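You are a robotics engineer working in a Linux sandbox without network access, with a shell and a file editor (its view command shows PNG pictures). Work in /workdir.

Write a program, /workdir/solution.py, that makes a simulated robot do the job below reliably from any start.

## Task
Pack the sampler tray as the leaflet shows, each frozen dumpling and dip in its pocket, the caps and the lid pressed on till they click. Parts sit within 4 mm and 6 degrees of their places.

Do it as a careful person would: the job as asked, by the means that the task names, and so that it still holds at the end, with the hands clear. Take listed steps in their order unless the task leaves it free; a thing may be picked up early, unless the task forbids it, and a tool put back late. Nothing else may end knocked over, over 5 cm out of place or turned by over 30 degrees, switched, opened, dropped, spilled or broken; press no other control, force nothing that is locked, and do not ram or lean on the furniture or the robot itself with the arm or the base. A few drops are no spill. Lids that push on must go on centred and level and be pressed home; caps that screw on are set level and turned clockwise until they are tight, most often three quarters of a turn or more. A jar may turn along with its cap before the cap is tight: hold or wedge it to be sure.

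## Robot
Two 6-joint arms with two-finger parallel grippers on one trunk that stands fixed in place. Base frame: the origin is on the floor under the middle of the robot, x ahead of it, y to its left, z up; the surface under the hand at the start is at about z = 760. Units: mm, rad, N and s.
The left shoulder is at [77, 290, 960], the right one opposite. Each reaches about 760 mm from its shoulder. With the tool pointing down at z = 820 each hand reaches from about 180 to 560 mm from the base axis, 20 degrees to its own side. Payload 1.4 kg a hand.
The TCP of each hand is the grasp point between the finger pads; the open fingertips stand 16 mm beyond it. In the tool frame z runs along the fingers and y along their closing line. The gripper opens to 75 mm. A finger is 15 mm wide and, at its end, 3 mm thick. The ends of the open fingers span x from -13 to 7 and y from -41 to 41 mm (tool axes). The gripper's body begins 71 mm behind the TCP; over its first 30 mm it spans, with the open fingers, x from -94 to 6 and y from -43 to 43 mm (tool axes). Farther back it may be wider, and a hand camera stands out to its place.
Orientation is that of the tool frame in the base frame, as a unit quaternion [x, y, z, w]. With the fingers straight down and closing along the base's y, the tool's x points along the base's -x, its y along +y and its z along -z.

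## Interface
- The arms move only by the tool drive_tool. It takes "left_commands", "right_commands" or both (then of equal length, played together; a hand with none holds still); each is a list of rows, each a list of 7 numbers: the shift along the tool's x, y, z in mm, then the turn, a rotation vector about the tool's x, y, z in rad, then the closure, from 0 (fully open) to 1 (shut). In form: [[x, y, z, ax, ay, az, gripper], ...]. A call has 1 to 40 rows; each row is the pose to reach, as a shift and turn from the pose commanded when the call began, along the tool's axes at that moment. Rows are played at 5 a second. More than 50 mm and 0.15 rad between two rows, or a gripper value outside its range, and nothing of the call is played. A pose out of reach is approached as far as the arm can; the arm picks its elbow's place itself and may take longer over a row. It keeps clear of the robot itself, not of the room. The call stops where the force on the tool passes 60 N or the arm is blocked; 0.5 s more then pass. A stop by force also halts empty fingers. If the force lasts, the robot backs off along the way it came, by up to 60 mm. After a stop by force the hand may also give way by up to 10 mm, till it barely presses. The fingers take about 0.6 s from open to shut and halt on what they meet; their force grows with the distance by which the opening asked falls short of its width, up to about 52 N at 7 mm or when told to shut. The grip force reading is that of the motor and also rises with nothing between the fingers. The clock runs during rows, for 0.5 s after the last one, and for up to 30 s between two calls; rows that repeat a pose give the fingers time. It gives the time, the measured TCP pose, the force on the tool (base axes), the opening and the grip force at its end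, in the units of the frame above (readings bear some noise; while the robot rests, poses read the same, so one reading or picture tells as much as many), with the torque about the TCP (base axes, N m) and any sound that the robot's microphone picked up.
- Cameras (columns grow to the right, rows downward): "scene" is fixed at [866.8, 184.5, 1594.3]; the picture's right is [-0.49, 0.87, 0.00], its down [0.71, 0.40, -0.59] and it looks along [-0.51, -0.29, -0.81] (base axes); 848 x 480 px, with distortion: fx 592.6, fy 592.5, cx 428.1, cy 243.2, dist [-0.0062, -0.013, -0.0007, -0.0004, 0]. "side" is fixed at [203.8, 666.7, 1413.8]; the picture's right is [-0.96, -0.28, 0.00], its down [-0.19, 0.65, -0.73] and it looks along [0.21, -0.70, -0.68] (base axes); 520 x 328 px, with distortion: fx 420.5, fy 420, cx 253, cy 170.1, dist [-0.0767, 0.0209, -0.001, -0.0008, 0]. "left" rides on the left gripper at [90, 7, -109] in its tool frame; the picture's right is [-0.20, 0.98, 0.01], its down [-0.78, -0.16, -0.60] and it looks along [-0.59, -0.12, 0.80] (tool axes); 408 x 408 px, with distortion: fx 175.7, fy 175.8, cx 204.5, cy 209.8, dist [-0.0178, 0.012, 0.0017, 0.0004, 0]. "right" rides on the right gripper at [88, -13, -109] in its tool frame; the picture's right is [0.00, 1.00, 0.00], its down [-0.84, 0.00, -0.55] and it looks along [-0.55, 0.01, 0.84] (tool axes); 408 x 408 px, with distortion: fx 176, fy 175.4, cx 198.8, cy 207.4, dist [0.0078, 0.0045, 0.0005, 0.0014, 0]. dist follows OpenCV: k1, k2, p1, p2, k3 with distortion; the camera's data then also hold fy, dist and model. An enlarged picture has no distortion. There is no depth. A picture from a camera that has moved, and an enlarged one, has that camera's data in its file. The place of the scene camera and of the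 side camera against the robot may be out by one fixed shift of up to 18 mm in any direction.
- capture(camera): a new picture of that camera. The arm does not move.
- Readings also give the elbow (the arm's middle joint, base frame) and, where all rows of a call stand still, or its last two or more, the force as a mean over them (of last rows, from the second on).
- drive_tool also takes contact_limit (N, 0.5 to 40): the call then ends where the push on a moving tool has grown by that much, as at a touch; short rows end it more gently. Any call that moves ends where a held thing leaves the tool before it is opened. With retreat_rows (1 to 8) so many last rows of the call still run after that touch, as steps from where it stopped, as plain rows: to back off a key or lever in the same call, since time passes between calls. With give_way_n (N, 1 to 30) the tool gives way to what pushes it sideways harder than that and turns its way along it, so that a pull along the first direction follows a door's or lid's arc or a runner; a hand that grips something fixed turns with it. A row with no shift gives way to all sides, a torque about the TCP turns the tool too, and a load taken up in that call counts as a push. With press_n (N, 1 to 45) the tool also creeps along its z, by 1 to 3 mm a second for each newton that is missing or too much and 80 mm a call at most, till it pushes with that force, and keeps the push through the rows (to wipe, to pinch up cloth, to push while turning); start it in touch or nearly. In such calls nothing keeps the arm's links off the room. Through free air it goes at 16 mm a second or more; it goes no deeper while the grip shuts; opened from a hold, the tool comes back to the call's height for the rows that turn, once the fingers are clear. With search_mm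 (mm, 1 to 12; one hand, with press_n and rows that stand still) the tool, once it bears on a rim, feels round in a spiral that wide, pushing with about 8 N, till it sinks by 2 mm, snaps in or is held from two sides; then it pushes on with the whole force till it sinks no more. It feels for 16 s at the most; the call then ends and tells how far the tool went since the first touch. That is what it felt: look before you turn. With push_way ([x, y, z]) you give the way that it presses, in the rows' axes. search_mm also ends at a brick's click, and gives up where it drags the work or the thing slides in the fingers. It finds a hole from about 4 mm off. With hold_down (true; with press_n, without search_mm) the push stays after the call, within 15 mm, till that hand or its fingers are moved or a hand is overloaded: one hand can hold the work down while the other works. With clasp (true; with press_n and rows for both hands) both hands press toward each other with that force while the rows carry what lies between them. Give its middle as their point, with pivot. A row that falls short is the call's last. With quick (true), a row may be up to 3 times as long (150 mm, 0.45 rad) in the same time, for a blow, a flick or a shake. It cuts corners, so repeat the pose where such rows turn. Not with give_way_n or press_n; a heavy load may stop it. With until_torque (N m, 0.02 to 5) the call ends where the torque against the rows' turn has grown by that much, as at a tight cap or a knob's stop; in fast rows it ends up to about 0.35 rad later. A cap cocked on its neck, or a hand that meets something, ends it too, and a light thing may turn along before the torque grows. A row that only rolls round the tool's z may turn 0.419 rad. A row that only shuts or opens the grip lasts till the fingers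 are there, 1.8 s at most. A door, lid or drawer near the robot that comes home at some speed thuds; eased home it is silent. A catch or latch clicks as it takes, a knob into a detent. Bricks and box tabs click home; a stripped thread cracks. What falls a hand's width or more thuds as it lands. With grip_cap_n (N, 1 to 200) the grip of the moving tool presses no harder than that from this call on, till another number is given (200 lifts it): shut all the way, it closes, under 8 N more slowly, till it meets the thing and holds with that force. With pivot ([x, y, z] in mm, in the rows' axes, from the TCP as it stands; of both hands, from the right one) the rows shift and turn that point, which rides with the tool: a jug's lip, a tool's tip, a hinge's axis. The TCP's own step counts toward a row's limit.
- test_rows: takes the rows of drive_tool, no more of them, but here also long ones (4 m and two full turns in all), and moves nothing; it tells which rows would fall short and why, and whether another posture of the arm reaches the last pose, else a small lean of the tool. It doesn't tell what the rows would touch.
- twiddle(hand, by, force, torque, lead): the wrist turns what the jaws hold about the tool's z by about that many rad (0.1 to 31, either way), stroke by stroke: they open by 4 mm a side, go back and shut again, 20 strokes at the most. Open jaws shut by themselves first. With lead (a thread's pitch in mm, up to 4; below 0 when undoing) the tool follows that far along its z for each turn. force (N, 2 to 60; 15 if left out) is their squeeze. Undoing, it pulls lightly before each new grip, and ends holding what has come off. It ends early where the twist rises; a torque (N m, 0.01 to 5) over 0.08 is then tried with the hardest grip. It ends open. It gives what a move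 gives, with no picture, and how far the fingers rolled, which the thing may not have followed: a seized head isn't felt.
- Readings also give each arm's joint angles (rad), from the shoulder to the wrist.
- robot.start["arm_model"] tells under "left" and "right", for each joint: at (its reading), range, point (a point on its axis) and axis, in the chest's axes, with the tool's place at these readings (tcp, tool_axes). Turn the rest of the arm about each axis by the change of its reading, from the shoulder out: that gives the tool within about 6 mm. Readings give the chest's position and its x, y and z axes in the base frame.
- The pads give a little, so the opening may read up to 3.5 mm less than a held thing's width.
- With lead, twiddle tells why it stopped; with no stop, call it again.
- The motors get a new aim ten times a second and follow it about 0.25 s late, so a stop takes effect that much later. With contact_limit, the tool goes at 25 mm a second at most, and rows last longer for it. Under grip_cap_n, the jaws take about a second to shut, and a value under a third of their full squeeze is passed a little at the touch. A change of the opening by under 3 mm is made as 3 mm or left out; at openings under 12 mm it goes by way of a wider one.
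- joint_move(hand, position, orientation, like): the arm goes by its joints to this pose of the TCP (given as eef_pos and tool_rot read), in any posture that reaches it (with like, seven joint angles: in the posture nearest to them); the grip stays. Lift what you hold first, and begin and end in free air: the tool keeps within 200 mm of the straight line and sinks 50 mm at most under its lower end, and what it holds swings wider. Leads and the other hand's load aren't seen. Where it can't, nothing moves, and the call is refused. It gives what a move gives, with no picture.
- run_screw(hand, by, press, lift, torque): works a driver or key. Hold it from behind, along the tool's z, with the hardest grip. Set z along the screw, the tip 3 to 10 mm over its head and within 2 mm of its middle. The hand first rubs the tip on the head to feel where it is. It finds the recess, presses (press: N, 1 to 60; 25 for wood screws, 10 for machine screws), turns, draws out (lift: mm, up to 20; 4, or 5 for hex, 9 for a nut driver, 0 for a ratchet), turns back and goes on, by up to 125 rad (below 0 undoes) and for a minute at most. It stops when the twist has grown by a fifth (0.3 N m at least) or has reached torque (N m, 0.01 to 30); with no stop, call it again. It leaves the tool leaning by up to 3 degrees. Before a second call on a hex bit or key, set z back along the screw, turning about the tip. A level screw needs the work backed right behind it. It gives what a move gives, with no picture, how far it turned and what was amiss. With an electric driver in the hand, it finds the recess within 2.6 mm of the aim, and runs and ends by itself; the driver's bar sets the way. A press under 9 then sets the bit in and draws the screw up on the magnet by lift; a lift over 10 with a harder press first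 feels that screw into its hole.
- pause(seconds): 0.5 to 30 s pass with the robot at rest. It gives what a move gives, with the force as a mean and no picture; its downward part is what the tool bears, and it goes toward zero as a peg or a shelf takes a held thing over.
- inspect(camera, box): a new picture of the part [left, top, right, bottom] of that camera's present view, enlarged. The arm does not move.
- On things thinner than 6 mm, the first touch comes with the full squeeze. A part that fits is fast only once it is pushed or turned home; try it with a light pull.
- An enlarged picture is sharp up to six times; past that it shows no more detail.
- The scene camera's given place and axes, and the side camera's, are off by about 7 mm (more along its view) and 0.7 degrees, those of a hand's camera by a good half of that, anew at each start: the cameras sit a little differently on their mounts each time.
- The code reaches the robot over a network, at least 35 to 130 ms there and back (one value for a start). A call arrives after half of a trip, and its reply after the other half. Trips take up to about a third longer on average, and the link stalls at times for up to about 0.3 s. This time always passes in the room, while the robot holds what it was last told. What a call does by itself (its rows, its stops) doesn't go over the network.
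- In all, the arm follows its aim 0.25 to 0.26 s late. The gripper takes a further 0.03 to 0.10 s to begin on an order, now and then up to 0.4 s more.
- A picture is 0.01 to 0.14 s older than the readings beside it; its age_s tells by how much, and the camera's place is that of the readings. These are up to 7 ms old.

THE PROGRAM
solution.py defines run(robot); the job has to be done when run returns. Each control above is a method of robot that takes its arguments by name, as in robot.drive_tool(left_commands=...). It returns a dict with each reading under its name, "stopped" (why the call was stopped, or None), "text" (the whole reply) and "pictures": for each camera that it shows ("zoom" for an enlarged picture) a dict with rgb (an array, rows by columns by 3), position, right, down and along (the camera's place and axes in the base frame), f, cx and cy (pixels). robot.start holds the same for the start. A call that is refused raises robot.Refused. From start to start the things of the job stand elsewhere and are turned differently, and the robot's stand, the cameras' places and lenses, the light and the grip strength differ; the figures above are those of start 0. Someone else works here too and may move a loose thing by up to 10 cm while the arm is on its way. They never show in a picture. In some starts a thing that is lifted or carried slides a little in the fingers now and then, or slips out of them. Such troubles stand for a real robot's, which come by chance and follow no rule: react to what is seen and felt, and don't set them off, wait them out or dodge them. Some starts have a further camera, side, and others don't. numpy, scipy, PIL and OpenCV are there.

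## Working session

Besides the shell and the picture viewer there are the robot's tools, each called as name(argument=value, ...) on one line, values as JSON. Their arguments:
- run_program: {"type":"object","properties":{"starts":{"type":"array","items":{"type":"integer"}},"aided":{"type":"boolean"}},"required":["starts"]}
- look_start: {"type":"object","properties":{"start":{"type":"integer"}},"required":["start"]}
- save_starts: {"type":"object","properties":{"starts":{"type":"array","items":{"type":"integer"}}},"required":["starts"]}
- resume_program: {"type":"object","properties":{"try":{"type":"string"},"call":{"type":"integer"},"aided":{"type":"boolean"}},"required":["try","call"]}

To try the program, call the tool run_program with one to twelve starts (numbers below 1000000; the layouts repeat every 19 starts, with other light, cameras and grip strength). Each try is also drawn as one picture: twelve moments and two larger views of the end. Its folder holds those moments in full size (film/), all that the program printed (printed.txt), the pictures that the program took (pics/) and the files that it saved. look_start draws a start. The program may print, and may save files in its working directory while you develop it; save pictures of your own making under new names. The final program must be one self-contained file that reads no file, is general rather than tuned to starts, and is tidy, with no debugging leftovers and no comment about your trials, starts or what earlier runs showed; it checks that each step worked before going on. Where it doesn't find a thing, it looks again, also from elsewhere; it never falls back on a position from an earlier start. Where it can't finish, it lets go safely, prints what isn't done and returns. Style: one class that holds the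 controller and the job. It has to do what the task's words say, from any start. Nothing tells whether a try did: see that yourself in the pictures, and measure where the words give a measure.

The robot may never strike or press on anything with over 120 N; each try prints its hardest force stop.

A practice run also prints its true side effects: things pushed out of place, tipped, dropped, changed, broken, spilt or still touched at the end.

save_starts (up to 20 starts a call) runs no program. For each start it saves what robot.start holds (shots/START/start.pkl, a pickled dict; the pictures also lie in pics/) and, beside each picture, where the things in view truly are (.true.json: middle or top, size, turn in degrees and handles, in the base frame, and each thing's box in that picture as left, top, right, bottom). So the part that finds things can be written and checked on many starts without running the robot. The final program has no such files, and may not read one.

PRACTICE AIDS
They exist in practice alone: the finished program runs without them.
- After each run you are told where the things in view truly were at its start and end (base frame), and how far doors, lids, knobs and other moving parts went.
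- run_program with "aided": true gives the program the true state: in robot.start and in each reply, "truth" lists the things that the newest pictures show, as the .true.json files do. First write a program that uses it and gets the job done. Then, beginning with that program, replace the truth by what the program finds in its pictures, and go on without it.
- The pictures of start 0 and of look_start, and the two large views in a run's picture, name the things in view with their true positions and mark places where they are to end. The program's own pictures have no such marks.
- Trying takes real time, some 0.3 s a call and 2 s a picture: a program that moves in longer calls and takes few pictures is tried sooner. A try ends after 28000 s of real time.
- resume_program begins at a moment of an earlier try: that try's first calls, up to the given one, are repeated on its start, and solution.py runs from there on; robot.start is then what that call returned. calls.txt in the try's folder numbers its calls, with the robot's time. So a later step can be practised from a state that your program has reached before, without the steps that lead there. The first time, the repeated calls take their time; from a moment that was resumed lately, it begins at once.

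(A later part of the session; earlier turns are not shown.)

```bash
cd /workdir; cat src/d_parts*
```

```text
    # Finding parts

    def everything(self):
        """The loose parts and the packed ones."""
        return self.things + [SimpleNamespace(kind=slot.kind, colour=slot.colour, pose=self.tray_pose() @ slot.lies)
                              for slot in self.slots if slot.lies is not None]

    def outline_of(self, kind, pose):
        """The outline of a part, less what is sunk into the tray; of a cap on the table only the top stands out."""
        sunk = (self.state[2] - 1 - pose[2, 3]) if self.over_tray(pose) else 9.9 * self.scale * (kind is CAP and pose[2, 3] < self.table + 20)
        cloud = np.maximum(kind.cloud * self.scale, (-np.inf, -np.inf, sunk))
        return lambda eye: silhouette(cloud, eye)

    def body_of(self, kind, pose):
        return carry(pose, kind.body * self.scale)

    @staticmethod
    def colour_at(view, pixels, names):
        """The one of these colours that most of the pixels have, or None."""
        tints = sample(view.tints, pixels)[sample(view.clear, pixels) > 0.99] @ (1, 1j)
        hues, strengths = np.array(list(COLOURS.values())).T
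        nearest = 1 + np.abs(np.angle(tints[:, None] / np.exp(1j * hues[1:] * DEG))).argmin(1)
        votes = np.bincount(nearest * (np.abs(tints) > 0.45 * strengths[nearest]), minlength=len(COLOURS))
        count, name = max((count, name) for count, name in zip(votes, COLOURS) if name in names)
        return name if count > max(len(pixels) / 5, len(tints) / 3) else None

    def over_tray(self, pose, margin=0):
        place = np.linalg.solve(self.tray_pose(), pose)[:2, 3]
        return (np.abs(place) < np.array([125.5, 74.8]) * self.scale + margin).all()

    def crispness(self, view, outline, pose):
        """How well (0 to 1) a sharp edge, of whatever colours, runs along the part of an outline that shows."""
        _, pixels, normals = self.draw(view, outline, pose)
        zoom = view.f / np.linalg.norm((view.eye - pose)[:3, 3])
        width = max(1, 0.3 * zoom)
        down, across = np.gradient(blur(np.log(view.rgb + 8), width) * width, axis=(0, 1))
        edges = blur(np.dstack([across ** 2 - down ** 2, 2 * across * down, across ** 2 + down ** 2])
                     @ np.repeat(np.eye(3, dtype=np.float32), 3, 0), width)
        lines = pixels[:, None] + max(5, 2.5 * zoom) * np.array([[0], [-1], [1]]) * normals[:, None]
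        on, inside, outside = np.moveaxis(sample(edges, lines), 1, 0)
        aligned = np.maximum((on[:, :2] * either_way(normals)[:, 2:]).sum(1), 0)
        shares = aligned / (on[:, 2] + 3 * np.minimum(inside, outside)[:, 2] + 0.004 ** 2)
        return np.average(shares, weights=(sample(view.clear, pixels) > 0.99) + 1e-6)

    def resembles(self, view, part, pose, pixels):
        """Whether an outline holds the part's colour; white must also stand out from the dark tray, or show its pleats."""
        core, inside, around = (pixels.mean(0) + (pixels - pixels.mean(0)) * np.resize(reach, (len(pixels), 1))
                                for reach in ([0.15, 0.3, 0.45, 0.6], [0.5, 0.7, 0.85], [1.2, 1.4]))
        if self.colour_at(view, inside, COLOURS) != part.colour:
            return False
        if part.colour != "white":
            return True
        if self.over_tray(pose) and pose[2, 3] < self.state[2] + 5:
            return np.median(sample(view.rgb, inside)) > 1.6 * np.percentile(sample(view.rgb, around), 40)
        return part.kind is not DUMPLING or np.ptp(np.percentile(sample(self.guide(view, "grey"), core), (15, 75))) > 0.055

    def measure(self, view, part, pose, spread):
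        """Fit a part's outline near a pose. A white dumpling's is faint at best, so it gets credit for that."""
        spread = np.array(spread) * (1, 1, 1, DEG, DEG, DEG if part.kind.turns <= 2 else 1e-5)
        if part.kind is CAP and self.over_tray(pose):
            spread = np.maximum(spread, COCKED)
        if part.kind.roll:
            spread = np.maximum(spread, TUMBLED)
        outline = self.outline_of(part.kind, pose)
        fit = self.align(view, part.colour, outline, pose, np.diag(spread ** 2), 3)
        fit.support = 0
        if fit.shown > 0.3 and self.resembles(view, part, fit.pose, self.draw(view, outline, fit.pose)[1]):
            fit.support = self.crispness(view, outline, fit.pose) + 0.1 * (part.kind is not CAP and part.colour == "white")
        return fit

    def comb(self, view, colour, outline, places, yaws, rise, span, grain):
        """Hunt for an outline, in these turns, round each of the places that a view shows."""
        found = []
        for place in places:
            if sample(view.clear, project(view, place + corners((-span, 0, span), (-span, 0, span), [rise]))).any():
                found += self.hunt(view, colour, outline, shift(*place) @ turn(2, yaws), place[2] + rise, span, grain)
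        return found

    def probe(self, view, part, poses, span):
        """Hunt for a part's outline across the line of sight."""
        middle = carry(poses[0], (0, 0, part.kind.waist))
        ray = unit(view.eye[:3, 3] - middle)
        upright = nudge(np.r_[0, 0, 0, unit(np.cross(ray, (0, 0, 1))) * np.arccos(ray[2])])
        tipped = SimpleNamespace(**{**vars(view), "eye": upright @ view.eye})
        found = self.hunt(tipped, part.colour, self.outline_of(part.kind, poses[0]), upright @ poses,
                          carry(upright, middle)[2], span, 1.2)
        return [(score, np.linalg.solve(upright, pose)) for score, pose in found]

    def refind(self, view, part, pose, spread=LOOSE):
        """The best fit for a part that may lie a little off the given pose."""
        yaws = np.array([0, -0.5, 0.5, -1, 1] if part.kind.turns <= 2 else [0]) * spread[5] * DEG
        ray, fits, found = (view.eye - pose)[:3, 3], [], self.probe(view, part, pose @ turn(2, yaws), 13)
        for start in [pose] + self.pick_apart(found, 2, 2):
            along = np.linalg.lstsq(ray[:, None] / np.c_[list(spread[:3])], (pose - start)[:3, 3] / spread[:3], rcond=None)[0]
            fits.append(self.measure(view, part, shift(*along * ray) @ start, spread))
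        fit = max(fits, key=lambda fit: fit.support + 0.04 * (fit is fits[0]))
        fit.merit = (fit.support + max([0.8 * fit.support] + [score for score, _ in found])) / 2
        return fit

    @staticmethod
    def refine(view, thing, pose, error):
        """Blend a fit into a part's pose (mm and degrees); a view tells badly how far away its middle and its ends are."""
        units = np.array([1, 1, 1, DEG, DEG, DEG])
        ray = unit(np.linalg.solve(thing.pose, view.eye)[:3, 3] - (0, 0, thing.kind.waist))
        square, miss = unit(ray * (0, 1, 1)), step_between(thing.pose, pose) / units
        doubt = thing.doubt + np.diag([1, 1, 1, 0, 0, 4]) * (0.04 + np.sum(np.cross(miss[:3], ray) ** 2) / 4)
        noise = block_diag(np.eye(3) * error ** 2 + np.outer(ray, ray) * (80 if thing.kind.roll else 12),
                           np.eye(3) * 150 - np.outer(square, square) * 147)
        gain = doubt @ np.linalg.inv(doubt + noise)
        thing.pose, thing.doubt = thing.pose @ nudge(gain @ miss * units), doubt - gain @ doubt

    def postures(self, kind):
        """The ways a part may lie: once the work has begun, a dumpling may have rolled over."""
        return [kind] + [ON_SIDE, ON_CREST, LEANING] * (kind is DUMPLING and self.steel is not None)

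    def locate(self, hand, slot, pose):
        """Look at a find from several sides and, if it holds up, note the part in the posture that fits best."""
        postures = self.postures(slot.kind)
        guesses = [SimpleNamespace(kind=kind, colour=slot.colour, pose=pose @ turn(2, flip), merits=[],
                                   doubt=np.diag([25, 25, 25, 100 * bool(kind.roll), 80, 200] if len(postures) > 1 else [25, 25, 6, 0, 0, 200]))
                   for kind in postures for flip in (0, np.pi)[:1 + (kind.turns == 1)]]
        for eye in VIEWPOINTS[::1 if len(guesses) > 1 else 4]:
            view = self.face(hand, self.body_of(slot.kind, pose), pose[:3, 3] + eye, 14)
            for guess in guesses:
                fit = self.refind(view, guess, guess.pose)
                guess.merits.append(fit.merit)
                if fit.support > 0.45:
                    self.refine(view, guess, fit.pose, 1.2)
            best = max(guesses, key=lambda guess: np.mean(np.maximum(guess.merits, LIKELY)) - 0.02 * bool(guess.kind.roll))
            if max(best.merits) < SURE:
                return
        self.note("LOCATED", slot.colour, slot.kind.name, round(best.kind.roll / DEG), best.pose[:3, 3] - (0, 0, self.table), np.array([np.mean(np.maximum(g.merits, LIKELY)) for g in guesses]))
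        if np.mean(sorted(best.merits)[-2:]) > (0.65 if best.kind.roll else 0.68):
            self.things.append(best)

    @staticmethod
    def alike(parts, model):
        return [part for part in parts if (part.kind.name, part.colour) == (model.kind.name, model.colour)]

    def missing(self):
        """One open slot for each sort of part of which too few are known."""
        wanted = [slot for slot in self.slots if slot.lies is None]
        return list({(slot.kind.name, slot.colour): slot for slot in wanted
                     if len(self.alike(self.things, slot)) < len(self.alike(wanted, slot))}.values())

    def gather(self, view, slot, kind, cells):
        """Note the parts for a slot that a view shows in one posture round these places, as long as any are missing."""
        feet = cells + (0, 0, STEEL_FLOOR * (slot.kind is DUMPLING))
        yaws = np.arange(0, 360 / kind.turns, 10 if kind.turns <= 2 else 360) * DEG
        found = self.comb(view, slot.colour, self.outline_of(kind, shift()), feet, yaws, kind.waist, 0.62 * CELL, 1.5)
        for pose in self.pick_apart([find for find in found if find[0] > (0.33 if kind is CAP else LIKELY)], 15, 6):
            if not self.alike(self.missing(), slot):
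                return
            fit = self.refind(view, SimpleNamespace(kind=kind, colour=slot.colour), pose)
            others = [other.pose[:2, 3] for other in self.everything() if other.colour == slot.colour]
            if fit.merit > 0.61 and fit.shown > 0.6 and all(np.linalg.norm(other - fit.pose[:2, 3]) > 20 for other in others):
                self.locate(view.hand, slot, pose)

    def survey(self, near, width, height=0):
        """Look for parts this high over the table, in squares so many cells wide, outward from a place, till none is missing."""
        steps = (np.arange(width) - (width - 1) / 2) * CELL
        squares = []
        for middle in near + corners(*[np.arange(-7, 8) * width * CELL] * 2, [self.table + height - near[2]]):
            cells = middle + corners(steps, steps, [0])
            x, y, _ = cells.T
            usable = (x > 150) & (np.abs(y) < 720) & (np.hypot(x - 60, np.abs(y) - 300) < 690)
            usable &= self.room(cells, self.leaflet_solid()) > -4
            squares += [cells[usable]] * int(usable.any())
        place = near
        while squares and self.missing():
            squares.sort(key=lambda cells: np.linalg.norm(cells.mean(0) - near) + 0.8 * np.linalg.norm(cells.mean(0) - place))
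            cells = squares.pop(0)
            place = cells.mean(0)
            hand = self.busy if place[1] * SIDE[self.busy] > -70 else OTHER[self.busy]
            field = (cells[:, None] + corners((-65, 65), (-65, 65), (0, 45))).reshape(-1, 3)
            view = self.face(hand, field, place + (-70, 0, 200 + 45 * width))
            for slot in self.missing():
                for kind in self.postures(slot.kind):
                    self.gather(view, slot, kind, cells)

    def search(self):
        """Survey the table again and again, from where a part was last seen, till none is missing."""
        for width, height in ((3, 0), (2, 0), (2, 20), (2, 0), (3, 40), (2, 8)):
            self.survey(self.last_seen + self.random.uniform(-20, 20, 3), width, height)
        if self.missing():
            raise RuntimeError("not found: " + ", ".join(f"{slot.colour} {slot.kind.name}" for slot in self.missing()))

    # The leaflet

    def fit_leaflet(self, view, places, yaws):
        """Find the leaflet by its panel FROM ABOVE, round these places; False if it doesn't show."""
        spread = np.diag([30, 30, 30, 0.06, 0.06, 0.3]) ** 2
        found = self.comb(view, "grey", leaflet_outline(LEAFLET_FIGURES[:1]), places, yaws, 40, 73, 3)
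        for pose, first in product(self.pick_apart(found, 10, 16), (1, 2)):
            for figures in (first, 2, 4):
                fit = self.align(view, "grey", leaflet_outline(LEAFLET_FIGURES[:figures]), pose, spread, 12)
                pose = fit.pose
            if fit.support > 0.8 and fit.shown > 0.6:
                self.leaflet = pose
                return True
        return False

    def find_leaflet(self, hand):
        for y, yaw in product((130, 250, 0), (0, 0.5, -0.5)):
            self.travel(hand, hand_pose((360, y * SIDE[hand], 1000), yaw, 0.85))
            view = self.look(hand, carry(self.lens(hand).eye, corners((-90, 90), (-110, 40), [100])))
            if self.fit_leaflet(view, corners(range(420, 900, 130), range(-500, 560, 130), [self.table]),
                                np.arange(-52, 53, 4) * DEG):
                return
        raise RuntimeError("the leaflet was not found")

    def read_colours(self, hand, spots, names):
        """Which of these colours the leaflet shows at each spot."""
        patches = [carry(self.leaflet, on_leaflet(spot + corners(range(-5, 6), range(-3, 4), [0])[:, :2])) for spot in spots]
        view = self.look(hand, np.vstack(patches), 14)
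        return [self.colour_at(view, project(view, patch), names) for patch in patches]

    def read_leaflet(self, hand):
        """List the slots in the order of the leaflet's steps, each with the colour that it shows there."""
        doughs, dips = ["white", "green", "purple"], ["red", "yellow"]
        for _ in range(6):
            eye = carry(self.leaflet, (-230, 110, 240)) + self.random.normal(0, 25, 3)
            view = self.face(hand, carry(self.leaflet, on_leaflet(np.vstack(LEAFLET_FIGURES + [STEP_ICONS]))), eye, 20)
            if not self.fit_leaflet(view, [self.leaflet[:3, 3]], heading(self.leaflet) + np.arange(-9, 10, 3) * DEG):
                continue
            steps = [self.read_colours(hand, [icon], doughs + dips)[0] for icon in STEP_ICONS]
            plan = self.read_colours(hand, PLAN_MIDDLE + PLAN_SCALE * LONG_POCKETS, doughs)
            slots = []
            for step, icon in zip(steps, STEP_ICONS):
                if step in dips:
                    pots = self.read_colours(hand, icon + DRAWN_POTS, dips)
                    slots += [(POT, colour, (*at, -POCKET_DEPTH)) for colour, at in zip(pots, ROUND_POCKETS)]
                slots += [(DUMPLING, colour, (*at, -POCKET_DEPTH)) for colour, at in zip(plan, LONG_POCKETS) if colour == step]
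            self.note("leaflet", steps, [c for _, c, _ in slots], plan, self.leaflet[:3, 3] - (0, 0, self.table))
            if sorted(str(colour) for _, colour, _ in slots) == sorted(3 * doughs + dips):
                slots += [(CAP, "white", (*at, CAP_SEAT)) for at in ROUND_POCKETS] + [(LID, "teal", (0, 0, LID_SEAT))]
                self.slots = [SimpleNamespace(kind=kind, colour=colour, place=np.array(place), lies=None, clicked=False)
                              for kind, colour, place in slots]
                return
        raise RuntimeError("the leaflet could not be read")
```

```bash
cd /workdir; cat src/e_motion*
```

```text
    # Moving

    def readings_for(self, hand, tool):
        """The joint readings at which the tool really has this pose, or each of a stack of poses."""
        errors, q = self.state[ARM_STATE[hand]], joints_for(hand, tool)
        foot = footing(hand, errors[24:], np.nan_to_num(q), -1)
        q = np.where(q[..., 2:3] > STRAIGHT_ELBOW, joints_for(hand, np.linalg.solve(foot, tool)) - errors[:6], np.nan)
        return q - errors[6:12] * weight_torques(hand, q if q.ndim == 1 else self.arms[hand].q)

    def play(self, hand, aims, **options):
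        """Send the tool through these commanded poses; False if something stopped it."""
        arm, poses = self.arms[hand], []
        for aim in aims:
            start = poses[-1] if poses else arm.aim
            step = step_between(start, aim)
            parts = int(max(np.linalg.norm(step[:3]) / 48, np.linalg.norm(step[3:]) / 0.145)) + 1
            poses += [start @ nudge(step * (part + 1) / parts) for part in range(parts)]
        for first in range(0, len(poses), 40):
            rows = [[*step_between(arm.aim, pose).tolist(), arm.closure] for pose in poses[first:first + 40]]
            self.take_readings(self.robot.drive_tool(**{hand + "_commands": rows}, **options))
            arm.aim = poses[first:first + 40][-1]
            if self.reply["stopped"] or "out of reach" in self.reply["text"]:
                arm.aim, arm.adrift = link_poses(hand, arm.q + DEAD_BAND * arm.way * (not self.reply["stopped"]))[-1], True
                return False
        return True

    def regain_aim(self, hand):
        """After a stop, find the commanded pose anew: it lies midway between where the joints rest coming from either side."""
        arm, rests = self.arms[hand], []
        arm.adrift = False
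        for sense in (1, -1):
            away = link_poses(hand, arm.q + 3 * sense * DEAD_BAND * (1, 1, -1, 1, 1, 1))[-1]
            self.play(hand, [away, away, arm.aim, arm.aim])
            rests.append(arm.q)
        self.note("REGAIN", step_between(arm.aim, link_poses(hand, np.mean(rests, axis=0))[-1]) / (1, 1, 1, DEG, DEG, DEG))
        arm.aim, arm.lags = link_poses(hand, np.mean(rests, axis=0))[-1], arm.lags - arm.lags.mean(0)

    def aim_for(self, hand, q, ways=0):
        """The pose to command for joints that come these ways to these readings, against friction and the load's weight."""
        arm = self.arms[hand]
        friction = (arm.lags[1] - arm.lags[0]) / 2
        friction[1] *= 0.3 + 0.07 * weight_torques(hand, q)[1]
        sag = joint_give(hand, q, arm.load.kind.weight) if arm.load else 0
        return link_poses(hand, q + arm.lags.mean(0) + ways * friction + sag - arm.stray * ELBOW_FOLD)[-1]

    def follow(self, hand, path, learn=0.12):
        """Go through joint readings in free air, and learn by how much each joint lags and the elbow strays unbidden."""
        arm, aims, ways = self.arms[hand], [], np.zeros(6)
        path = [np.clip(q, JOINT_MIN - 0.12, JOINT_MAX + 0.07) for q in path if np.isfinite(q).all()] or [arm.q]
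        for before, q in zip([arm.q, *path], path):
            ways = np.where(np.abs(q - before) > 2e-4, np.sign(q - before), ways)
            aims.append(self.aim_for(hand, q, ways))
        if not self.play(hand, aims + aims[-1:]):
            return False
        arm.lags += learn * (path[-1] - arm.q) * [ways < 0, ways > 0]
        arm.lags = np.clip(arm.lags, -DEAD_BAND - 2 * DEG, DEAD_BAND + 2 * DEG)
        stray = (arm.q - path[-1])[2]
        if not ways[2] and abs(stray) > 0.2 * DEG:
            arm.stray += learn * (stray + np.sign(stray) * DEAD_BAND[2])
        return True

    def slide(self, hand, tool, pace=12.0, learn=0.12):
        """Move the tool in a straight line, pace mm a row."""
        start = self.true_tool(hand)
        step = step_between(start, tool)
        rows = int(max(np.linalg.norm(step[:3]) / pace, np.linalg.norm(step[3:]) / 0.08)) + 1
        path = np.array([self.readings_for(hand, start @ nudge(step * row / rows)) for row in range(rows + 1)])
        return self.follow(hand, path[1:] + np.nan_to_num(self.arms[hand].q - path[0]), learn)

    def settle(self, hand, tool, tolerance):
        """Bring the tool within tolerance (mm sideways and in height, degrees of tilt and yaw) with few joints.

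        False if it can't even get near.
        """
        arm = self.arms[hand]
        lags = arm.lags.copy()
        weigh = block_diag(tool[:3, :3], tool[:3, :3] / DEG) / np.array(tolerance)[[0, 0, 1, 2, 2, 3], None]
        for _ in range(13):
            miss = weigh @ step_between(self.true_tool(hand), tool)
            if miss @ miss < 1:
                break
            rates, choices = weigh @ arm_jacobian(hand, arm.q), []
            for used in list(product((0, 1), repeat=6))[1:]:
                change = np.linalg.lstsq(rates * used, miss, rcond=None)[0] * used
                choices.append((np.sum((miss - rates @ change) ** 2) + np.sum((rates * used * JOINT_JERK) ** 2), change))
            self.follow(hand, [arm.q + min(choices, key=lambda choice: choice[0])[1]], learn=0.55)
        arm.lags += 0.8 * (lags - arm.lags)
        return np.linalg.norm(step_between(self.true_tool(hand), tool) / (6, 6, 6, 0.08, 0.08, 0.08)) < 1

    def relax(self, hand):
        """Stop pushing, so that the joints rest in their friction."""
        self.play(hand, [self.aim_for(hand, self.arms[hand].q)])

    def set_fingers(self, hand, gap, **options):
        arm = self.arms[hand]
        arm.closure = float(np.clip(1 - gap / 75, 0, 1))
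        self.play(hand, [arm.aim], **options)

    def reachable(self, hand, tools):
        q = self.readings_for(hand, tools)
        return ((q > JOINT_MIN) & (q < JOINT_MAX)).all(-1)

    def raised(self, hand, tool, height):
        """The pose this far above another, tipped outward where the arm would be too short."""
        hinge = unit(np.cross(tool[:3, 3] - (60, 300 * SIDE[hand], 0), (0, 0, 1))) @ tool[:3, :3]
        for angle in np.arange(0, 45, 1.5) * DEG:
            pose = shift(z=height) @ tool @ nudge(np.r_[0, 0, 0, angle * hinge])
            q = self.readings_for(hand, pose)
            if q[2] > JOINT_MIN[2] - 0.1 and q[3] < JOINT_MAX[3] + 0.04:
                break
        return pose

    def rise(self, hand):
        """Lift the hand straight up till fingers and load are above the small parts."""
        tool, load = self.true_tool(hand), self.arms[hand].load
        lowest = load.pose[2, 3] if load else tool[2, 3] - 16
        tops = [pose[2, 3] + size[2] for pose, size in self.part_solids(load) if np.linalg.norm(pose[:2, 3] - tool[:2, 3]) < 60]
        height = max(tops + [self.table + 40]) + 16 - lowest
        if height > 3:
            self.slide(hand, self.raised(hand, tool, height), learn=0)

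    def travel(self, hand, tool):
        """Take the tool to a pose by as low a way as keeps the hand and its load clear of everything."""
        if hand != self.busy:
            self.park(self.busy)
        arm, routes, self.busy = self.arms[hand], [], hand
        arm.trim, arm.stray = shift(), 0.0
        start = self.true_tool(hand)
        points = np.vstack(hand_points(max(arm.gap, 75 * (1 - arm.closure))))
        if arm.load:
            points = np.r_[points, self.body_of(arm.load.kind, arm.hold)]
        step, goal = step_between(start, tool), self.readings_for(hand, tool)
        if not np.isfinite(goal).all():
            return
        rows = int(max(np.linalg.norm(step[:3]) / 36, np.linalg.norm(step[3:]) / 0.12, np.abs(goal - arm.q).max() / 0.14)) + 2
        tools = np.array([self.tool_at(hand, q, 0, self.state) for q in np.linspace(arm.q, goal, rows)])
        for draw, level in product((0, 70, 140), (0, 85, 105, 130, 170)):
            tools[:, :3, 3] = np.linspace(start[:3, 3], tool[:3, 3], rows)
            tools[:, 0, 3] -= draw * np.sin(np.linspace(0, np.pi, rows))
            route = np.array([self.raised(hand, pose, max(0, self.table + level - pose[2, 3])) for pose in tools])
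            routes.append((self.room(carry(route, points), self.solids(arm.load)).min(), route))
            if routes[-1][0] > 13:
                break
        route = max(routes, key=lambda route: int(route[0] / 3))[1]
        route = [route[0]] * int(route[0, 2, 3] > start[2, 3] + 5) + [*route] + [route[-1]] * int(route[-1, 2, 3] > tool[2, 3] + 5)
        self.follow(hand, [self.readings_for(hand, pose) for pose in route] + [goal])
        if arm.adrift and tool[2, 3] > self.table + 70:
            self.regain_aim(hand)

    def park(self, hand):
        self.rise(hand)
        self.travel(hand, hand_pose((230, 450 * SIDE[hand], 1000), 0.1 * SIDE[hand], 0.25))

    def face(self, hand, points, eye, margin=8, ease=30):
        """Bring a hand's camera near a place from which it sees these points, and take their picture."""
        arm, random, count = self.arms[hand], self.random, 1500
        swing = np.arctan2(eye[1] - 300 * SIDE[hand], eye[0] + 60)
        tools = hand_pose((0, 0, 0), swing + random.uniform(-1.3, 1.3, count), random.uniform(-0.2, 1.1, count),
                          random.uniform(-0.3, 0.3, count))
        strays = random.standard_normal((count, 3)) * random.choice((3, 15, 40, 90), (count, 1))
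        tools[:, :3, 3] = eye + strays - tools[:, :3, :3] @ arm.mount[:3, 3]
        local = carry(np.linalg.inv(tools @ arm.mount), points)
        seen = (np.abs(local[..., 0]) < local[..., 2]) & (np.abs(local[..., 1] + 0.48 * local[..., 2]) < 0.55 * local[..., 2])
        rays = (eye + strays)[:, None] - points
        seen &= points[:, 0] + rays[..., 0] * (845 - points[:, 2]) / np.maximum(rays[..., 2], 50) > 155  # past the plate's edge
        costs = np.linalg.norm(strays, axis=1) + 500 * (1 - seen.mean(1))
        q = self.readings_for(hand, tools)
        costs += ease * np.abs(q - arm.q).max(1) + 150 * np.maximum(1 - q[:, 2], 0)
        usable = self.reachable(hand, tools) & (tools[:, 0, 3] > 230) & (tools[:, 2, 3] > self.table + 85)
        body, solids = np.vstack(hand_points(75)), self.solids(arm.load)
        if not arm.load:
            arm.closure = 0.0
        for tool in tools[usable][np.argsort(costs[usable])]:
            if self.room(carry(tool, body), solids).min() > 30:
                self.travel(hand, tool)
                break
        return self.look(hand, points, margin)

    # Planning

    def leaflet_solid(self):
        """The leaflet with its stand; far away as long as it isn't known."""
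        return [(self.leaflet @ turn(1, LEAFLET_LEAN) @ shift(195, 128, -100), (200, 205, 390))]

    def tray_solid(self):
        return [(self.tray_pose() @ shift(z=-TRAY_HEIGHT * self.scale), np.array([125.5, 74.8, TRAY_HEIGHT]) * self.scale)]

    def part_solids(self, apart):
        return [(part.pose, np.array(part.kind.size) * self.scale) for part in self.everything() if part is not apart]

    def solids(self, apart=None):
        """Pose and size of all that stands in the way, apart from one thing."""
        return self.tray_solid() + self.part_solids(apart) + self.leaflet_solid() + ROBOT_BODY

    @staticmethod
    def room(points, solids):
        """How far each point is from the nearest of these solids."""
        room = np.full(points.shape[:-1], np.inf)
        for pose, (half_x, half_y, height) in solids:
            x, y, z = np.moveaxis((points - pose[:3, 3]) @ pose[:3, :3], -1, 0)
            radius = half_y if half_y < 30 else 5
            beside = np.hypot(np.maximum(np.abs(x) - half_x + radius, 0), np.maximum(np.abs(y) - half_y + radius, 0))
            room = np.minimum(room, np.maximum(beside - radius, z - height))
        return room

    def strain(self, hand, tools, gap, apart, rise=20):
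        """How hard each of these tool poses is to reach and how cramped it is; inf where it can't be done."""
        usable = self.reachable(hand, tools) & self.reachable(hand, shift(z=rise) @ tools)
        q, solids = self.readings_for(hand, tools)[usable], self.solids(apart)
        fingers, rest = (carry(tools[usable], points) for points in hand_points(gap))
        near = np.minimum(self.room(rest, solids), rest[..., 2] - self.table).min(-1)
        strain = np.full(usable.shape, np.inf)
        strain[usable] = ((q[:, 5] / 2.4) ** 4 + (0.82 / q[:, 2]) ** 4 + np.maximum(1 - near / 14, 0) ** 2 * 8 + 30 * (near < 3)
                          + np.maximum(1 - self.room(fingers, solids).min(-1) / 2.5, 0) ** 2 / 4)
        return strain

    def grasps(self, kind):
        """The ways to hold a part: the tool's pose in its frame, the width gripped and how awkward that is."""
        grasps = []
        leans = range(-24, 25, 3) if kind is DUMPLING else (-9, 0, 9) if kind.roll else [0]
        for (yaw, width), pitch, lean in product(kind.widths.items(), range(-36 if kind.roll else -18, 49, 6), leans):
            tool = hand_pose((0, 0, kind.waist * self.scale), yaw * DEG, pitch * DEG, lean * DEG) @ shift(2 * bool(kind.roll), 0, -16)
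            spare = carry(tool, hand_points(width)[0])[:, 2].min() - kind.low * self.scale
            tool = tool @ shift(z=max(3, spare / -tool[2, 2]))
            grasps.append(SimpleNamespace(tool=tool, width=width * self.scale, cost=((pitch - 5) / 28) ** 2 + (lean / 9) ** 2 + abs(yaw) / 120))
        return grasps

    def free_spots(self, thing):
        """Random poses at which a part can be laid aside: where the dumplings stood, or on the table well away."""
        count, random = 4000, self.random
        poses = shift(random.uniform(230, 640, count), random.uniform(-500, 300, count), self.table)
        poses = poses @ turn(2, random.uniform(0, 2 * np.pi, count))
        bodies = self.body_of(thing.kind, poses)
        feet = self.body_of(thing.kind, poses @ np.diag([0.6, 0.6, 0, 1]))[..., :2]
        on_steel = (self.steel.find_simplex(feet) >= 0).all(1) & (thing.kind is not LID)
        on_table = (self.worktop.find_simplex(feet) >= 0).all(1)
        on_table &= np.linalg.norm(bodies[..., :2] - (self.steel.min_bound + self.steel.max_bound) / 2, axis=2).min(1) > 185
        poses[on_steel, 2, 3] += STEEL_FLOOR * self.scale
        return poses[(on_steel | on_table) & (self.room(bodies, self.solids(thing)).min(1) > 12)][:80]

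    def best_moves(self, thing, kind, starts, ends):
        """The easiest move of a part with one grip, for each start and end; either may be a single pose.

        After setbacks chance has a say, so that a grip that fails isn't tried for ever.
        """
        grasps = self.grasps(kind)
        if len(starts) + len(ends) > 2:
            grasps = [grasp for grasp in grasps if grasp.cost < 6]
        turns = turn(2, np.arange(kind.turns) * 2 * np.pi / kind.turns)
        tools, options = turns[:, None] @ np.array([grasp.tool for grasp in grasps]), []
        for hand in SIDE:
            take, put = np.broadcast_arrays(*(self.strain(hand, poses[:, None, None] @ tools, grasps[0].width + 11, thing,
                                                          kind.size[2] / 2) for poses in (starts, ends)))
            take = take + self.random.uniform(0, 1, take.shape[1:]) ** 0.2 * 2 * max(self.setbacks - 1, 0)
            costs = take.min(1) + put.min(1) + [grasp.cost for grasp in grasps]
            options.append([SimpleNamespace(cost=costs[i, g], hand=hand, grasp=grasps[g], thing=thing,
                                            take=turns[take[i, :, g].argmin()], put=turns[put[i, :, g].argmin()])
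                            for i, g in enumerate(costs.argmin(1))])
        return [min(pair, key=lambda move: move.cost) for pair in zip(*options)]

    def rolled(self, kind, roll):
        """The pose, over a spot, of a toppled dumpling that has been rolled back to this angle."""
        return shift(z=toppled(DUMPLING, roll).waist * self.scale) @ turn(0, roll - kind.roll) @ shift(z=-kind.waist * self.scale)

    def relays(self, thing, seat):
        """Moves of a part to free spots, each with the cost of what has to follow.

        A toppled dumpling is rolled back till it drops onto its foot, or first laid on its side where that can be done.
        """
        kind, spots, moves = thing.kind, self.free_spots(thing), []
        if kind.roll:
            rightings = self.best_moves(thing, ON_SIDE, spots, spots @ self.rolled(ON_SIDE, RIGHTED))
            ways = [(self.rolled(kind, 0 if kind is LEANING else RIGHTED), [5 * kind.roll * self.over_tray(thing.pose)] * len(spots)),
                    (self.rolled(kind, ON_SIDE.roll - 2 * DEG), [move.cost + 3 for move in rightings])]
        else:
            ways = [(shift(), [move.cost + 2 for move in self.best_moves(thing, kind, spots, seat[None])])]
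        for posture, costs in ways:
            for move, spot, cost in zip(self.best_moves(thing, kind, thing.pose[None], spots @ posture), spots, costs):
                move.cost, move.slot, move.spot, move.put = move.cost + cost, None, spot, posture @ move.put
                moves.append(move)
        return moves

    def plan(self, slot):
        """The next move for a slot: a fitting part goes into it, or first to a spot from where that is easier.

        Parts that have gone astray come first. A lid that lies askew on the tray is laid flat before it is put on again.
        """
        seat, things = self.seat(slot), self.alike(self.things, slot)
        things = [thing for thing in things if thing.kind.roll or self.over_tray(thing.pose, 15)] or things
        move = min((self.best_moves(thing, thing.kind, thing.pose[None], seat[None])[0] for thing in things),
                   key=lambda move: (move.cost, move.thing.pose[1, 3]))
        move.slot = slot
        move.cost += np.inf if move.thing.kind.roll else 25 * (slot.kind is LID and self.covered())
        if move.cost > 3:
            move = min([move] + self.relays(move.thing, seat), key=lambda option: option.cost)
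        if not np.isfinite(move.cost):
            raise RuntimeError(f"a {slot.colour} {slot.kind.name} or its place is out of reach")
        return move

    def seat(self, slot):
        return self.tray_pose() @ shift(*slot.place * self.scale)
```

```bash
cd /workdir; cat src/f_job* src/z_run*
```

```text
    # Handling

    def close_up(self, hand, part, pose, margin):
        return self.look(hand, carry(pose, part.kind.cloud * self.scale), margin)

    def forget(self, thing):
        """Give up what is known of a part's place, so that it is looked for anew."""
        self.things = [other for other in self.things if other is not thing]
        self.last_seen = thing.pose[:3, 3]

    def confirm(self, hand, thing, between_fingers):
        """Look whether a part still lies about where it did, and note its place."""
        view, spread = self.close_up(hand, thing, thing.pose, 45), STRADDLED if between_fingers else LOOSE
        fit = self.refind(view, thing, thing.pose, spread)
        if fit.support < 0.75:
            steps = 3.5 * corners((-1, 0, 1), (-1, 0, 1), [0]) @ view.eye[:3, :3].T
            others = [self.measure(view, thing, shift(*step) @ thing.pose, spread) for step in steps]
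            fit = max([fit] + others, key=lambda other: other.support + 0.05 * (other is fit))
        if fit.support < (0.35 if between_fingers else LIKELY):
            self.forget(thing)
            return False
        self.refine(view, thing, fit.pose, 0.3)
        return True

    def approach(self, move):
        """Bring the open fingers down round a part, with an eye on it; False if they don't get there."""
        hand, thing, grasp = move.hand, move.thing, move.grasp
        top, thing.doubt = thing.kind.size[2] - thing.kind.low + 4, np.diag([9, 9, 5, 0, 0, 8])
        self.travel(hand, self.raised(hand, thing.pose @ grasp.tool, top + 35))
        for stage in range(6):
            if not self.confirm(hand, thing, stage > 1):
                return False
            tips = carry(thing.pose @ grasp.tool, hand_points(grasp.width + 12)[0])
            spare = min(self.room(tips, self.tray_solid()).min(), tips[:, 2].min() - thing.pose[2, 3])
            tool = self.raised(hand, thing.pose @ grasp.tool, max(0, 1.3 - spare) if stage else top)
            if stage > 1 and np.linalg.norm((self.true_tool(hand) - tool)[:3, 3] * (1, 1, 1.8)) < 2 + 0.6 * stage:
                return True
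            self.slide(hand, tool)
            if not self.settle(hand, tool, (1.3, 1, 2, 1.5) if stage else (2, 3, 3, 3)):
                return False
            if stage:
                self.relax(hand)
        return False

    def pick_up(self, move):
        """Grip a part and lift it; False if it isn't in the fingers then."""
        hand, thing, grasp = move.hand, move.thing, move.grasp
        arm, kind = self.arms[hand], thing.kind
        thing.pose = thing.pose @ move.take
        for gap in np.minimum(grasp.width + np.array([20, 16, 13, 10, 8]), 75):
            if self.room(carry(thing.pose @ grasp.tool, hand_points(gap)[0]), self.solids(thing)).min() > 2:
                break
        arm.closure = 1 - gap / 75
        if not self.approach(move):
            return False
        self.set_fingers(hand, 0, grip_cap_n=kind.squeeze)
        hold = np.linalg.solve(self.true_tool(hand), thing.pose)
        self.note("gripped", arm.gap, grasp.width, step_between(np.linalg.inv(grasp.tool), hold))
        if abs(arm.gap + 0.8 - grasp.width) > 1.4 + grasp.width / 30:
            self.set_fingers(hand, gap)
            self.forget(thing)
            return False
        arm.load, arm.hold, arm.width, arm.source = thing, hold, grasp.width, thing.pose
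        self.rise(hand)
        if self.feel_load(hand):
            self.measure_load(hand, self.close_up(hand, thing, thing.pose, 45))
        return bool(arm.load)

    def feel_load(self, hand):
        """Whether the part is still in the fingers; if not, it counts as lost here."""
        arm = self.arms[hand]
        if arm.gap < arm.width - 6 or "left the tool" in str(self.reply.get("stopped")):
            self.note("lost", arm.gap)
            self.forget(arm.load)
            arm.load = None
        return bool(arm.load)

    def measure_load(self, hand, view):
        """Note how the part sits in the fingers."""
        arm = self.arms[hand]
        tool = view.eye @ np.linalg.inv(self.true_mount(hand, self.state))
        fit = self.measure(view, arm.load, tool @ arm.hold, HELD_LID if arm.load.kind is LID else HELD)
        if fit.support < SURE:
            slid = self.refind(view, arm.load, tool @ arm.hold, SLIPPED)
            fit = slid if slid.support > fit.support + 0.15 else fit
        if fit.support > 0.4:
            arm.hold = np.linalg.solve(tool, fit.pose)
            arm.load.pose = self.true_tool(hand) @ arm.hold

    def watch_tray(self, view):
        """Renew the tray's place from a close view; False if it isn't about where it was."""
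        for doubt in (0.7, 7):
            self.loosen_tray(doubt)
            if self.sight_tray(view, strict=doubt < 1):
                return True
        return False

    def above(self, hand, seat, height):
        """The tool's pose that has the held part this high over a seat."""
        return self.raised(hand, seat @ np.linalg.inv(self.arms[hand].hold), height)

    def creep(self, hand, joint, frame, axis, target):
        """Turn one joint alone, which keeps to its path, till the load is down to a target along an axis of a frame."""
        arm = self.arms[hand]
        lags = arm.lags.copy()
        rate = frame[:3, axis] @ self.true_tool(hand)[:3, :3] @ arm_jacobian(hand, arm.q)[:3, joint]
        for share in (0.75, 1, 1):
            rest = step_between(frame, arm.load.pose)[axis] - target
            if rest > 0.8:
                self.follow(hand, [arm.q - np.eye(6)[joint] * share * rest / rate], learn=0.55)
                self.note("creep", joint, step_between(frame, arm.load.pose)[:3], self.reply[hand + "_wrist_force"])
        arm.lags = lags

    def hook(self, hand, seat):
        """Tip the held cap, let its low side down beside the pot and draw it to the pot's wall, which centres the two."""
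        arm = self.arms[hand]
        x, y, z = seat[:3, 3] - (60, 300 * SIDE[hand], 960)
        sides = shift(*seat[:3, 3]) @ turn(2, np.arctan2(y, x) + np.array([0, np.pi]))
        arc = -5.5 * z / np.hypot(x, y) * np.array([1, -1])
        tools = sides @ shift(arc, 4.5, 11.5) @ turn(0, -10 * DEG) @ np.linalg.inv(sides) @ seat @ np.linalg.inv(arm.hold)
        best = self.strain(hand, tools, arm.gap, arm.load, 0).argmin()
        self.slide(hand, tools[best])
        if not self.settle(hand, tools[best], (0.8, 1.5, 2, 5)):
            return False
        for joint, axis, target in ((1, 2, 5.7), (0, 1, -2), (1, 2, 2.7)):
            self.creep(hand, joint, sides[best], axis, target)
        return step_between(seat, arm.load.pose)[2] < 5.5

    def lower(self, hand, seat, tolerance):
        """Let the held part sink from just above a seat; True if it goes all the way."""
        arm = self.arms[hand]
        kind = arm.load.kind
        if kind is CAP and self.over_tray(seat):
            return self.hook(hand, seat)
        if not self.settle(hand, self.above(hand, seat, kind.hover), tolerance):
            return False
        for depth in (0, 2, 5):
            moved = self.slide(hand, shift(z=-depth) @ seat @ np.linalg.inv(arm.hold), 4, learn=0)
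            miss = step_between(seat, arm.load.pose)
            self.note("lower", depth, miss / (1, 1, 1, DEG, DEG, DEG), self.reply[hand + "_wrist_force"], arm.gap)
            if miss[2] < 2 or not moved:
                break
        else:
            self.relax(hand)
            miss = step_between(seat, arm.load.pose)
            self.note("eased", miss / (1, 1, 1, DEG, DEG, DEG))
        return miss[2] < 0.65 * kind.sink and np.linalg.norm(miss[:2]) < 2.2

    def let_go(self, hand):
        """Open the fingers and lift the hand."""
        arm = self.arms[hand]
        thing, arm.load = arm.load, None
        thing.pose = shift(*thing.pose[:3, 3]) @ turn(2, heading(thing.pose))
        self.set_fingers(hand, min(arm.width + 12, 75))
        self.note("opened", step_between(thing.pose, self.true_tool(hand) @ arm.hold) / (1, 1, 1, DEG, DEG, DEG))
        self.rise(hand)

    def lay_aside(self, hand, spot):
        """Set the held part down on a free spot; False if it is lost on the way."""
        self.travel(hand, self.above(hand, spot, 50))
        if not self.feel_load(hand):
            return False
        self.slide(hand, self.above(hand, spot, 10))
        self.lower(hand, shift(z=-1.5) @ spot, (3, 3, 3, 3))
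        self.let_go(hand)
        return True

    def bring(self, move):
        """Take the held part into its slot, with an eye on it and on the tray; False if it doesn't get there."""
        hand, thing = move.hand, move.thing
        height, doubtful = 50, True
        for _ in range(8):
            seat = self.seat(move.slot) @ move.put
            if not np.isfinite(self.readings_for(hand, self.above(hand, seat, 50))).all():
                break
            (self.travel if height == 50 else self.slide)(hand, self.above(hand, seat, height))
            if not self.feel_load(hand):
                break
            view = self.close_up(hand, thing, thing.pose, 85)
            doubtful = not self.watch_tray(view) and doubtful
            if doubtful and thing.kind is LID:
                break
            if doubtful:
                self.rise(hand)
                self.find_tray(hand, 50)
                height, doubtful = 50, np.linalg.norm((self.seat(move.slot) - seat)[:2, 3]) > 5
                continue
            self.measure_load(hand, view)
            seat = self.seat(move.slot) @ move.put
            if height < 50 and self.lower(hand, seat, (0.6, 1.5, 2, 0.25 if thing.kind is LID else 1.5)):
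                return self.feel_load(hand)
            height = thing.kind.hover + 1 if np.linalg.norm((thing.pose - seat)[:2, 3]) < 8 else 50
        return False

    def check_slot(self, hand, slot, limit):
        """Measure the part in a slot, in doubt from three sides; True if it is within this share of the tolerance."""
        misses, self.last_seen = [], self.seat(slot)[:3, 3]
        for side in (0, 1, -1):
            if side:
                self.face(hand, self.body_of(slot.kind, self.seat(slot)), self.last_seen + (-50, 60 * side, 210))
            view = self.close_up(hand, slot, self.seat(slot), 70)
            self.watch_tray(view)
            fit = self.refind(view, slot, self.seat(slot), SEATED)
            self.note("check", slot.colour, slot.kind.name, round(fit.support, 2), step_between(self.seat(slot), fit.pose) / (1, 1, 1, DEG, DEG, DEG))
            if fit.support > LIKELY:
                misses.append(step_between(self.seat(slot), fit.pose))
                miss = np.median(misses, axis=0)
                twist = np.linalg.norm(miss[5:] if slot.kind.turns == 2 else miss[3:])
                if max(np.linalg.norm(miss[:2]) / TOLERANCE[0], twist / TOLERANCE[1]) < limit - 0.12 * (side > -1):
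                    slot.lies = shift(*slot.place * self.scale) @ nudge(miss)
                    return True
        slot.lies = None
        if misses:
            self.locate(hand, slot, self.seat(slot) @ nudge(np.median(misses, axis=0) * (1, 1, 1, 0, 0, 1)))
        return False

    def fill(self, slot):
        """Move a part toward a slot; False on a setback."""
        move = self.plan(slot)
        hand, clicks = move.hand, self.clicks
        self.spy_move(move)
        if not self.pick_up(move):
            return False
        if not move.slot:
            self.arms[hand].hold = self.arms[hand].hold @ np.linalg.inv(move.put)
            if self.lay_aside(hand, move.spot) and move.thing.kind.roll:
                self.forget(move.thing)
            return True
        if not self.bring(move):
            return False
        self.let_go(hand)
        self.forget(move.thing)
        slot.lies, slot.clicked = np.linalg.solve(self.tray_pose(), move.thing.pose), self.clicks > clicks
        return slot.clicked or self.check_slot(hand, slot, 0.78)

    def press(self, slot):
        """Push a cap or the lid down at its middle with the shut fingertips; True if it clicks."""
        def aim(force):
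            q = self.readings_for(hand, np.linalg.solve(self.arms[hand].trim, shift(z=-0.25 * force) @ tool))
            return link_poses(hand, q - joint_give(hand, q, force))[-1]

        top = carry(self.tray_pose() @ slot.lies, (0, 0, slot.kind.size[2] * self.scale))
        yaws, pitches = np.array(list(product(range(-90, 91, 10), range(8, 45, 2)))).T * DEG
        tools = hand_pose(top, yaws, pitches) @ shift(-4.5, 0, -16)
        levers = np.linalg.norm((carry(tools @ FINGERS_DOWN, [(0, 0, 60) - WRIST_TO_TCP])[:, 0] - top)[:, :2], axis=1)
        costs = {hand: self.strain(hand, tools, 0, None, 8) + (levers / 15) ** 2 for hand in SIDE}
        hand = min(SIDE, key=lambda hand: costs[hand].min())
        tool, clicks, tray = tools[costs[hand].argmin()], self.clicks, self.tray_pose()
        self.travel(hand, self.raised(hand, tool, 25))
        self.watch_tray(self.close_up(hand, slot, self.seat(slot), 85))
        tool = self.tray_pose() @ np.linalg.solve(tray, tool)
        self.set_fingers(hand, 0, grip_cap_n=20)
        self.slide(hand, shift(z=5) @ tool)
        self.settle(hand, shift(z=5) @ tool, (1, 1.5, 2, 3))
        self.slide(hand, shift(z=-2) @ tool, learn=0)
        for force in range(6, 55, 6):
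            pulse = [aim(part) for part in range(min(force, STEADY_PUSH), force + 1, 6)]
            moved = self.play(hand, pulse + pulse[::-1])
            slot.clicked = self.clicks > clicks
            self.note("press", force, self.true_tool(hand)[:3, 3] - tool[:3, 3], self.reply[hand + "_wrist_force"], slot.clicked)
            if slot.clicked or not moved:
                break
        if moved:
            self.play(hand, [aim(less) for less in np.linspace(min(force, STEADY_PUSH), 0, 5)[1:]])
        self.slide(hand, self.raised(hand, tool, 25), learn=0)
        self.set_fingers(hand, 75)
        if not slot.clicked:
            self.check_slot(hand, slot, 0.78 * (1 - self.setbacks % 2))  # every second time, it is set on anew
        return slot.clicked

    def withdraw(self):
        """Put back what a hand still holds and lift the hand clear."""
        arm = self.arms[self.busy]
        self.rise(self.busy)
        if arm.load:
            self.lay_aside(self.busy, arm.source)

    # The job

    def sight_fingers(self, hand):
        """Measure where the fingertips are against the hand's camera, before a background that shows them."""
        shifts = ARM_STATE[hand].start + np.arange(18, 21)
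        for y, pitch in product((130, 280), (0.85, 0.25, 0.55)):
            self.travel(hand, hand_pose((360, y * SIDE[hand], 1000), 0, pitch))
            tool = self.true_tool(hand)
            view = self.look(hand, carry(tool, np.vstack(FINGERS)), 14)
            fit = self.fit_fingers(view, tool)
            self.spy_fit("fingers", view, line_outline(FINGERS), fit, tool)
            if fit.support > 0.85:
                self.state[shifts] += step_between(fit.pose, tool)[:3]
                self.spread[shifts, shifts] = np.array([0.3, 0.2, 0.4]) ** 2
                return

    def find_tray(self, hand, doubt):
        """Find the tray from above, near its last place or else anywhere."""
        if doubt:
            self.loosen_tray(doubt)
        for y, yaw in product((130, 0, 250), (0, -0.5, 0.5)):
            self.travel(hand, hand_pose((320, y * SIDE[hand], 1010), yaw * SIDE[hand], 0.25))
            if doubt < 100 and self.sight_tray(self.look(hand, self.tray_points(), 40)):
                return
            if self.search_tray(self.look(hand, corners((350, 680), (-450, 250), [self.table]))):
                return
        raise RuntimeError("the sampler tray was not found")

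    def calibrate_arm(self, hand):
        """Look at the tray from all round till the arm's errors are known."""
        good = 0
        for _ in range(16):
            eye = self.state[:3] + self.random.uniform((-260, -70, 140), (-60, 280, 270)) * (1, SIDE[hand], 1)
            good += self.sight_tray(self.face(hand, self.tray_points(), eye + (0, 0, 60 * (good < 2)), 15, ease=-10))
            if good == 8:
                return
        raise RuntimeError(f"the {hand} arm could not be calibrated")

    def prepare(self):
        """Calibrate both arms, read the leaflet and find all parts."""
        self.sight_fingers("left")
        self.sight_fingers("right")
        self.find_tray("right", 300)
        self.find_tray("left", 0)
        self.find_leaflet("left")
        self.calibrate_arm("left")
        self.read_leaflet("left")
        self.calibrate_arm("right")
        self.survey(self.state[:3] - (80, 0, 0), 3)
        self.last_seen = np.median([self.state[:3]] + [thing.pose[:3, 3] for thing in self.things], axis=0)
        self.search()
        self.worktop = Delaunay(np.vstack([self.body_of(thing.kind, thing.pose) for thing in self.things])[:, :2])
        self.steel = Delaunay(np.vstack([self.body_of(DUMPLING, thing.pose @ np.diag([0.6, 0.6, 0, 1]))
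                                         for thing in self.things if thing.kind is DUMPLING])[:, :2])

    def check_filling(self):
        """Look the packed parts over from above; those that don't lie well count as loose again."""
        hand = "right" if self.state[1] < 0 else "left"
        self.loosen_tray(2)
        if not self.sight_tray(self.face(hand, self.tray_points(), self.state[:3] + (-60, 0, 240))):
            self.find_tray(hand, 50)
            return False
        packed = [slot for slot in self.slots if slot.lies is not None and slot.kind is not LID]
        uppermost = {tuple(slot.place[:2]): slot for slot in packed}.values()
        return all([self.check_slot(hand, slot, 0.86) for slot in uppermost if not slot.clicked])

    def advance(self, slot):
        """Take one step toward having a slot filled and, if it has to click, pressed home; False on a setback."""
        if slot.lies is not None:
            return self.press(slot)
        self.search()
        if (slot.kind is LID or self.setbacks == 3) and not self.covered() and not self.check_filling():
            return False
        return self.fill(slot)

    def undone(self):
        return [slot for slot in self.slots if slot.lies is None or (slot.kind.name in ("cap", "lid") and not slot.clicked)]

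    def work(self):
        """Go through the leaflet's steps in their order."""
        for _ in range(50):
            undone = self.undone()
            if not undone or self.setbacks > PATIENCE:
                return
            if not self.advance(undone[0]):
                self.setbacks += 1
                self.withdraw()
            elif len(self.undone()) < len(undone):
                self.setbacks = 0

    def pack(self):
        """Do the whole job; whatever stops it, put the load down, take the hands away and tell what is left."""
        try:
            self.prepare()
            self.work()
        except Exception as trouble:
            print("Stopped:", trouble)
        self.withdraw()
        self.park(self.busy)
        left = [f"{slot.colour} {slot.kind.name}" for slot in self.undone()] if self.slots else ["the whole job"]
        print("Not done: " + ", ".join(left) if left else "The tray is packed; caps and lid have clicked.")


def run(robot):
    Packer(robot).pack()
```

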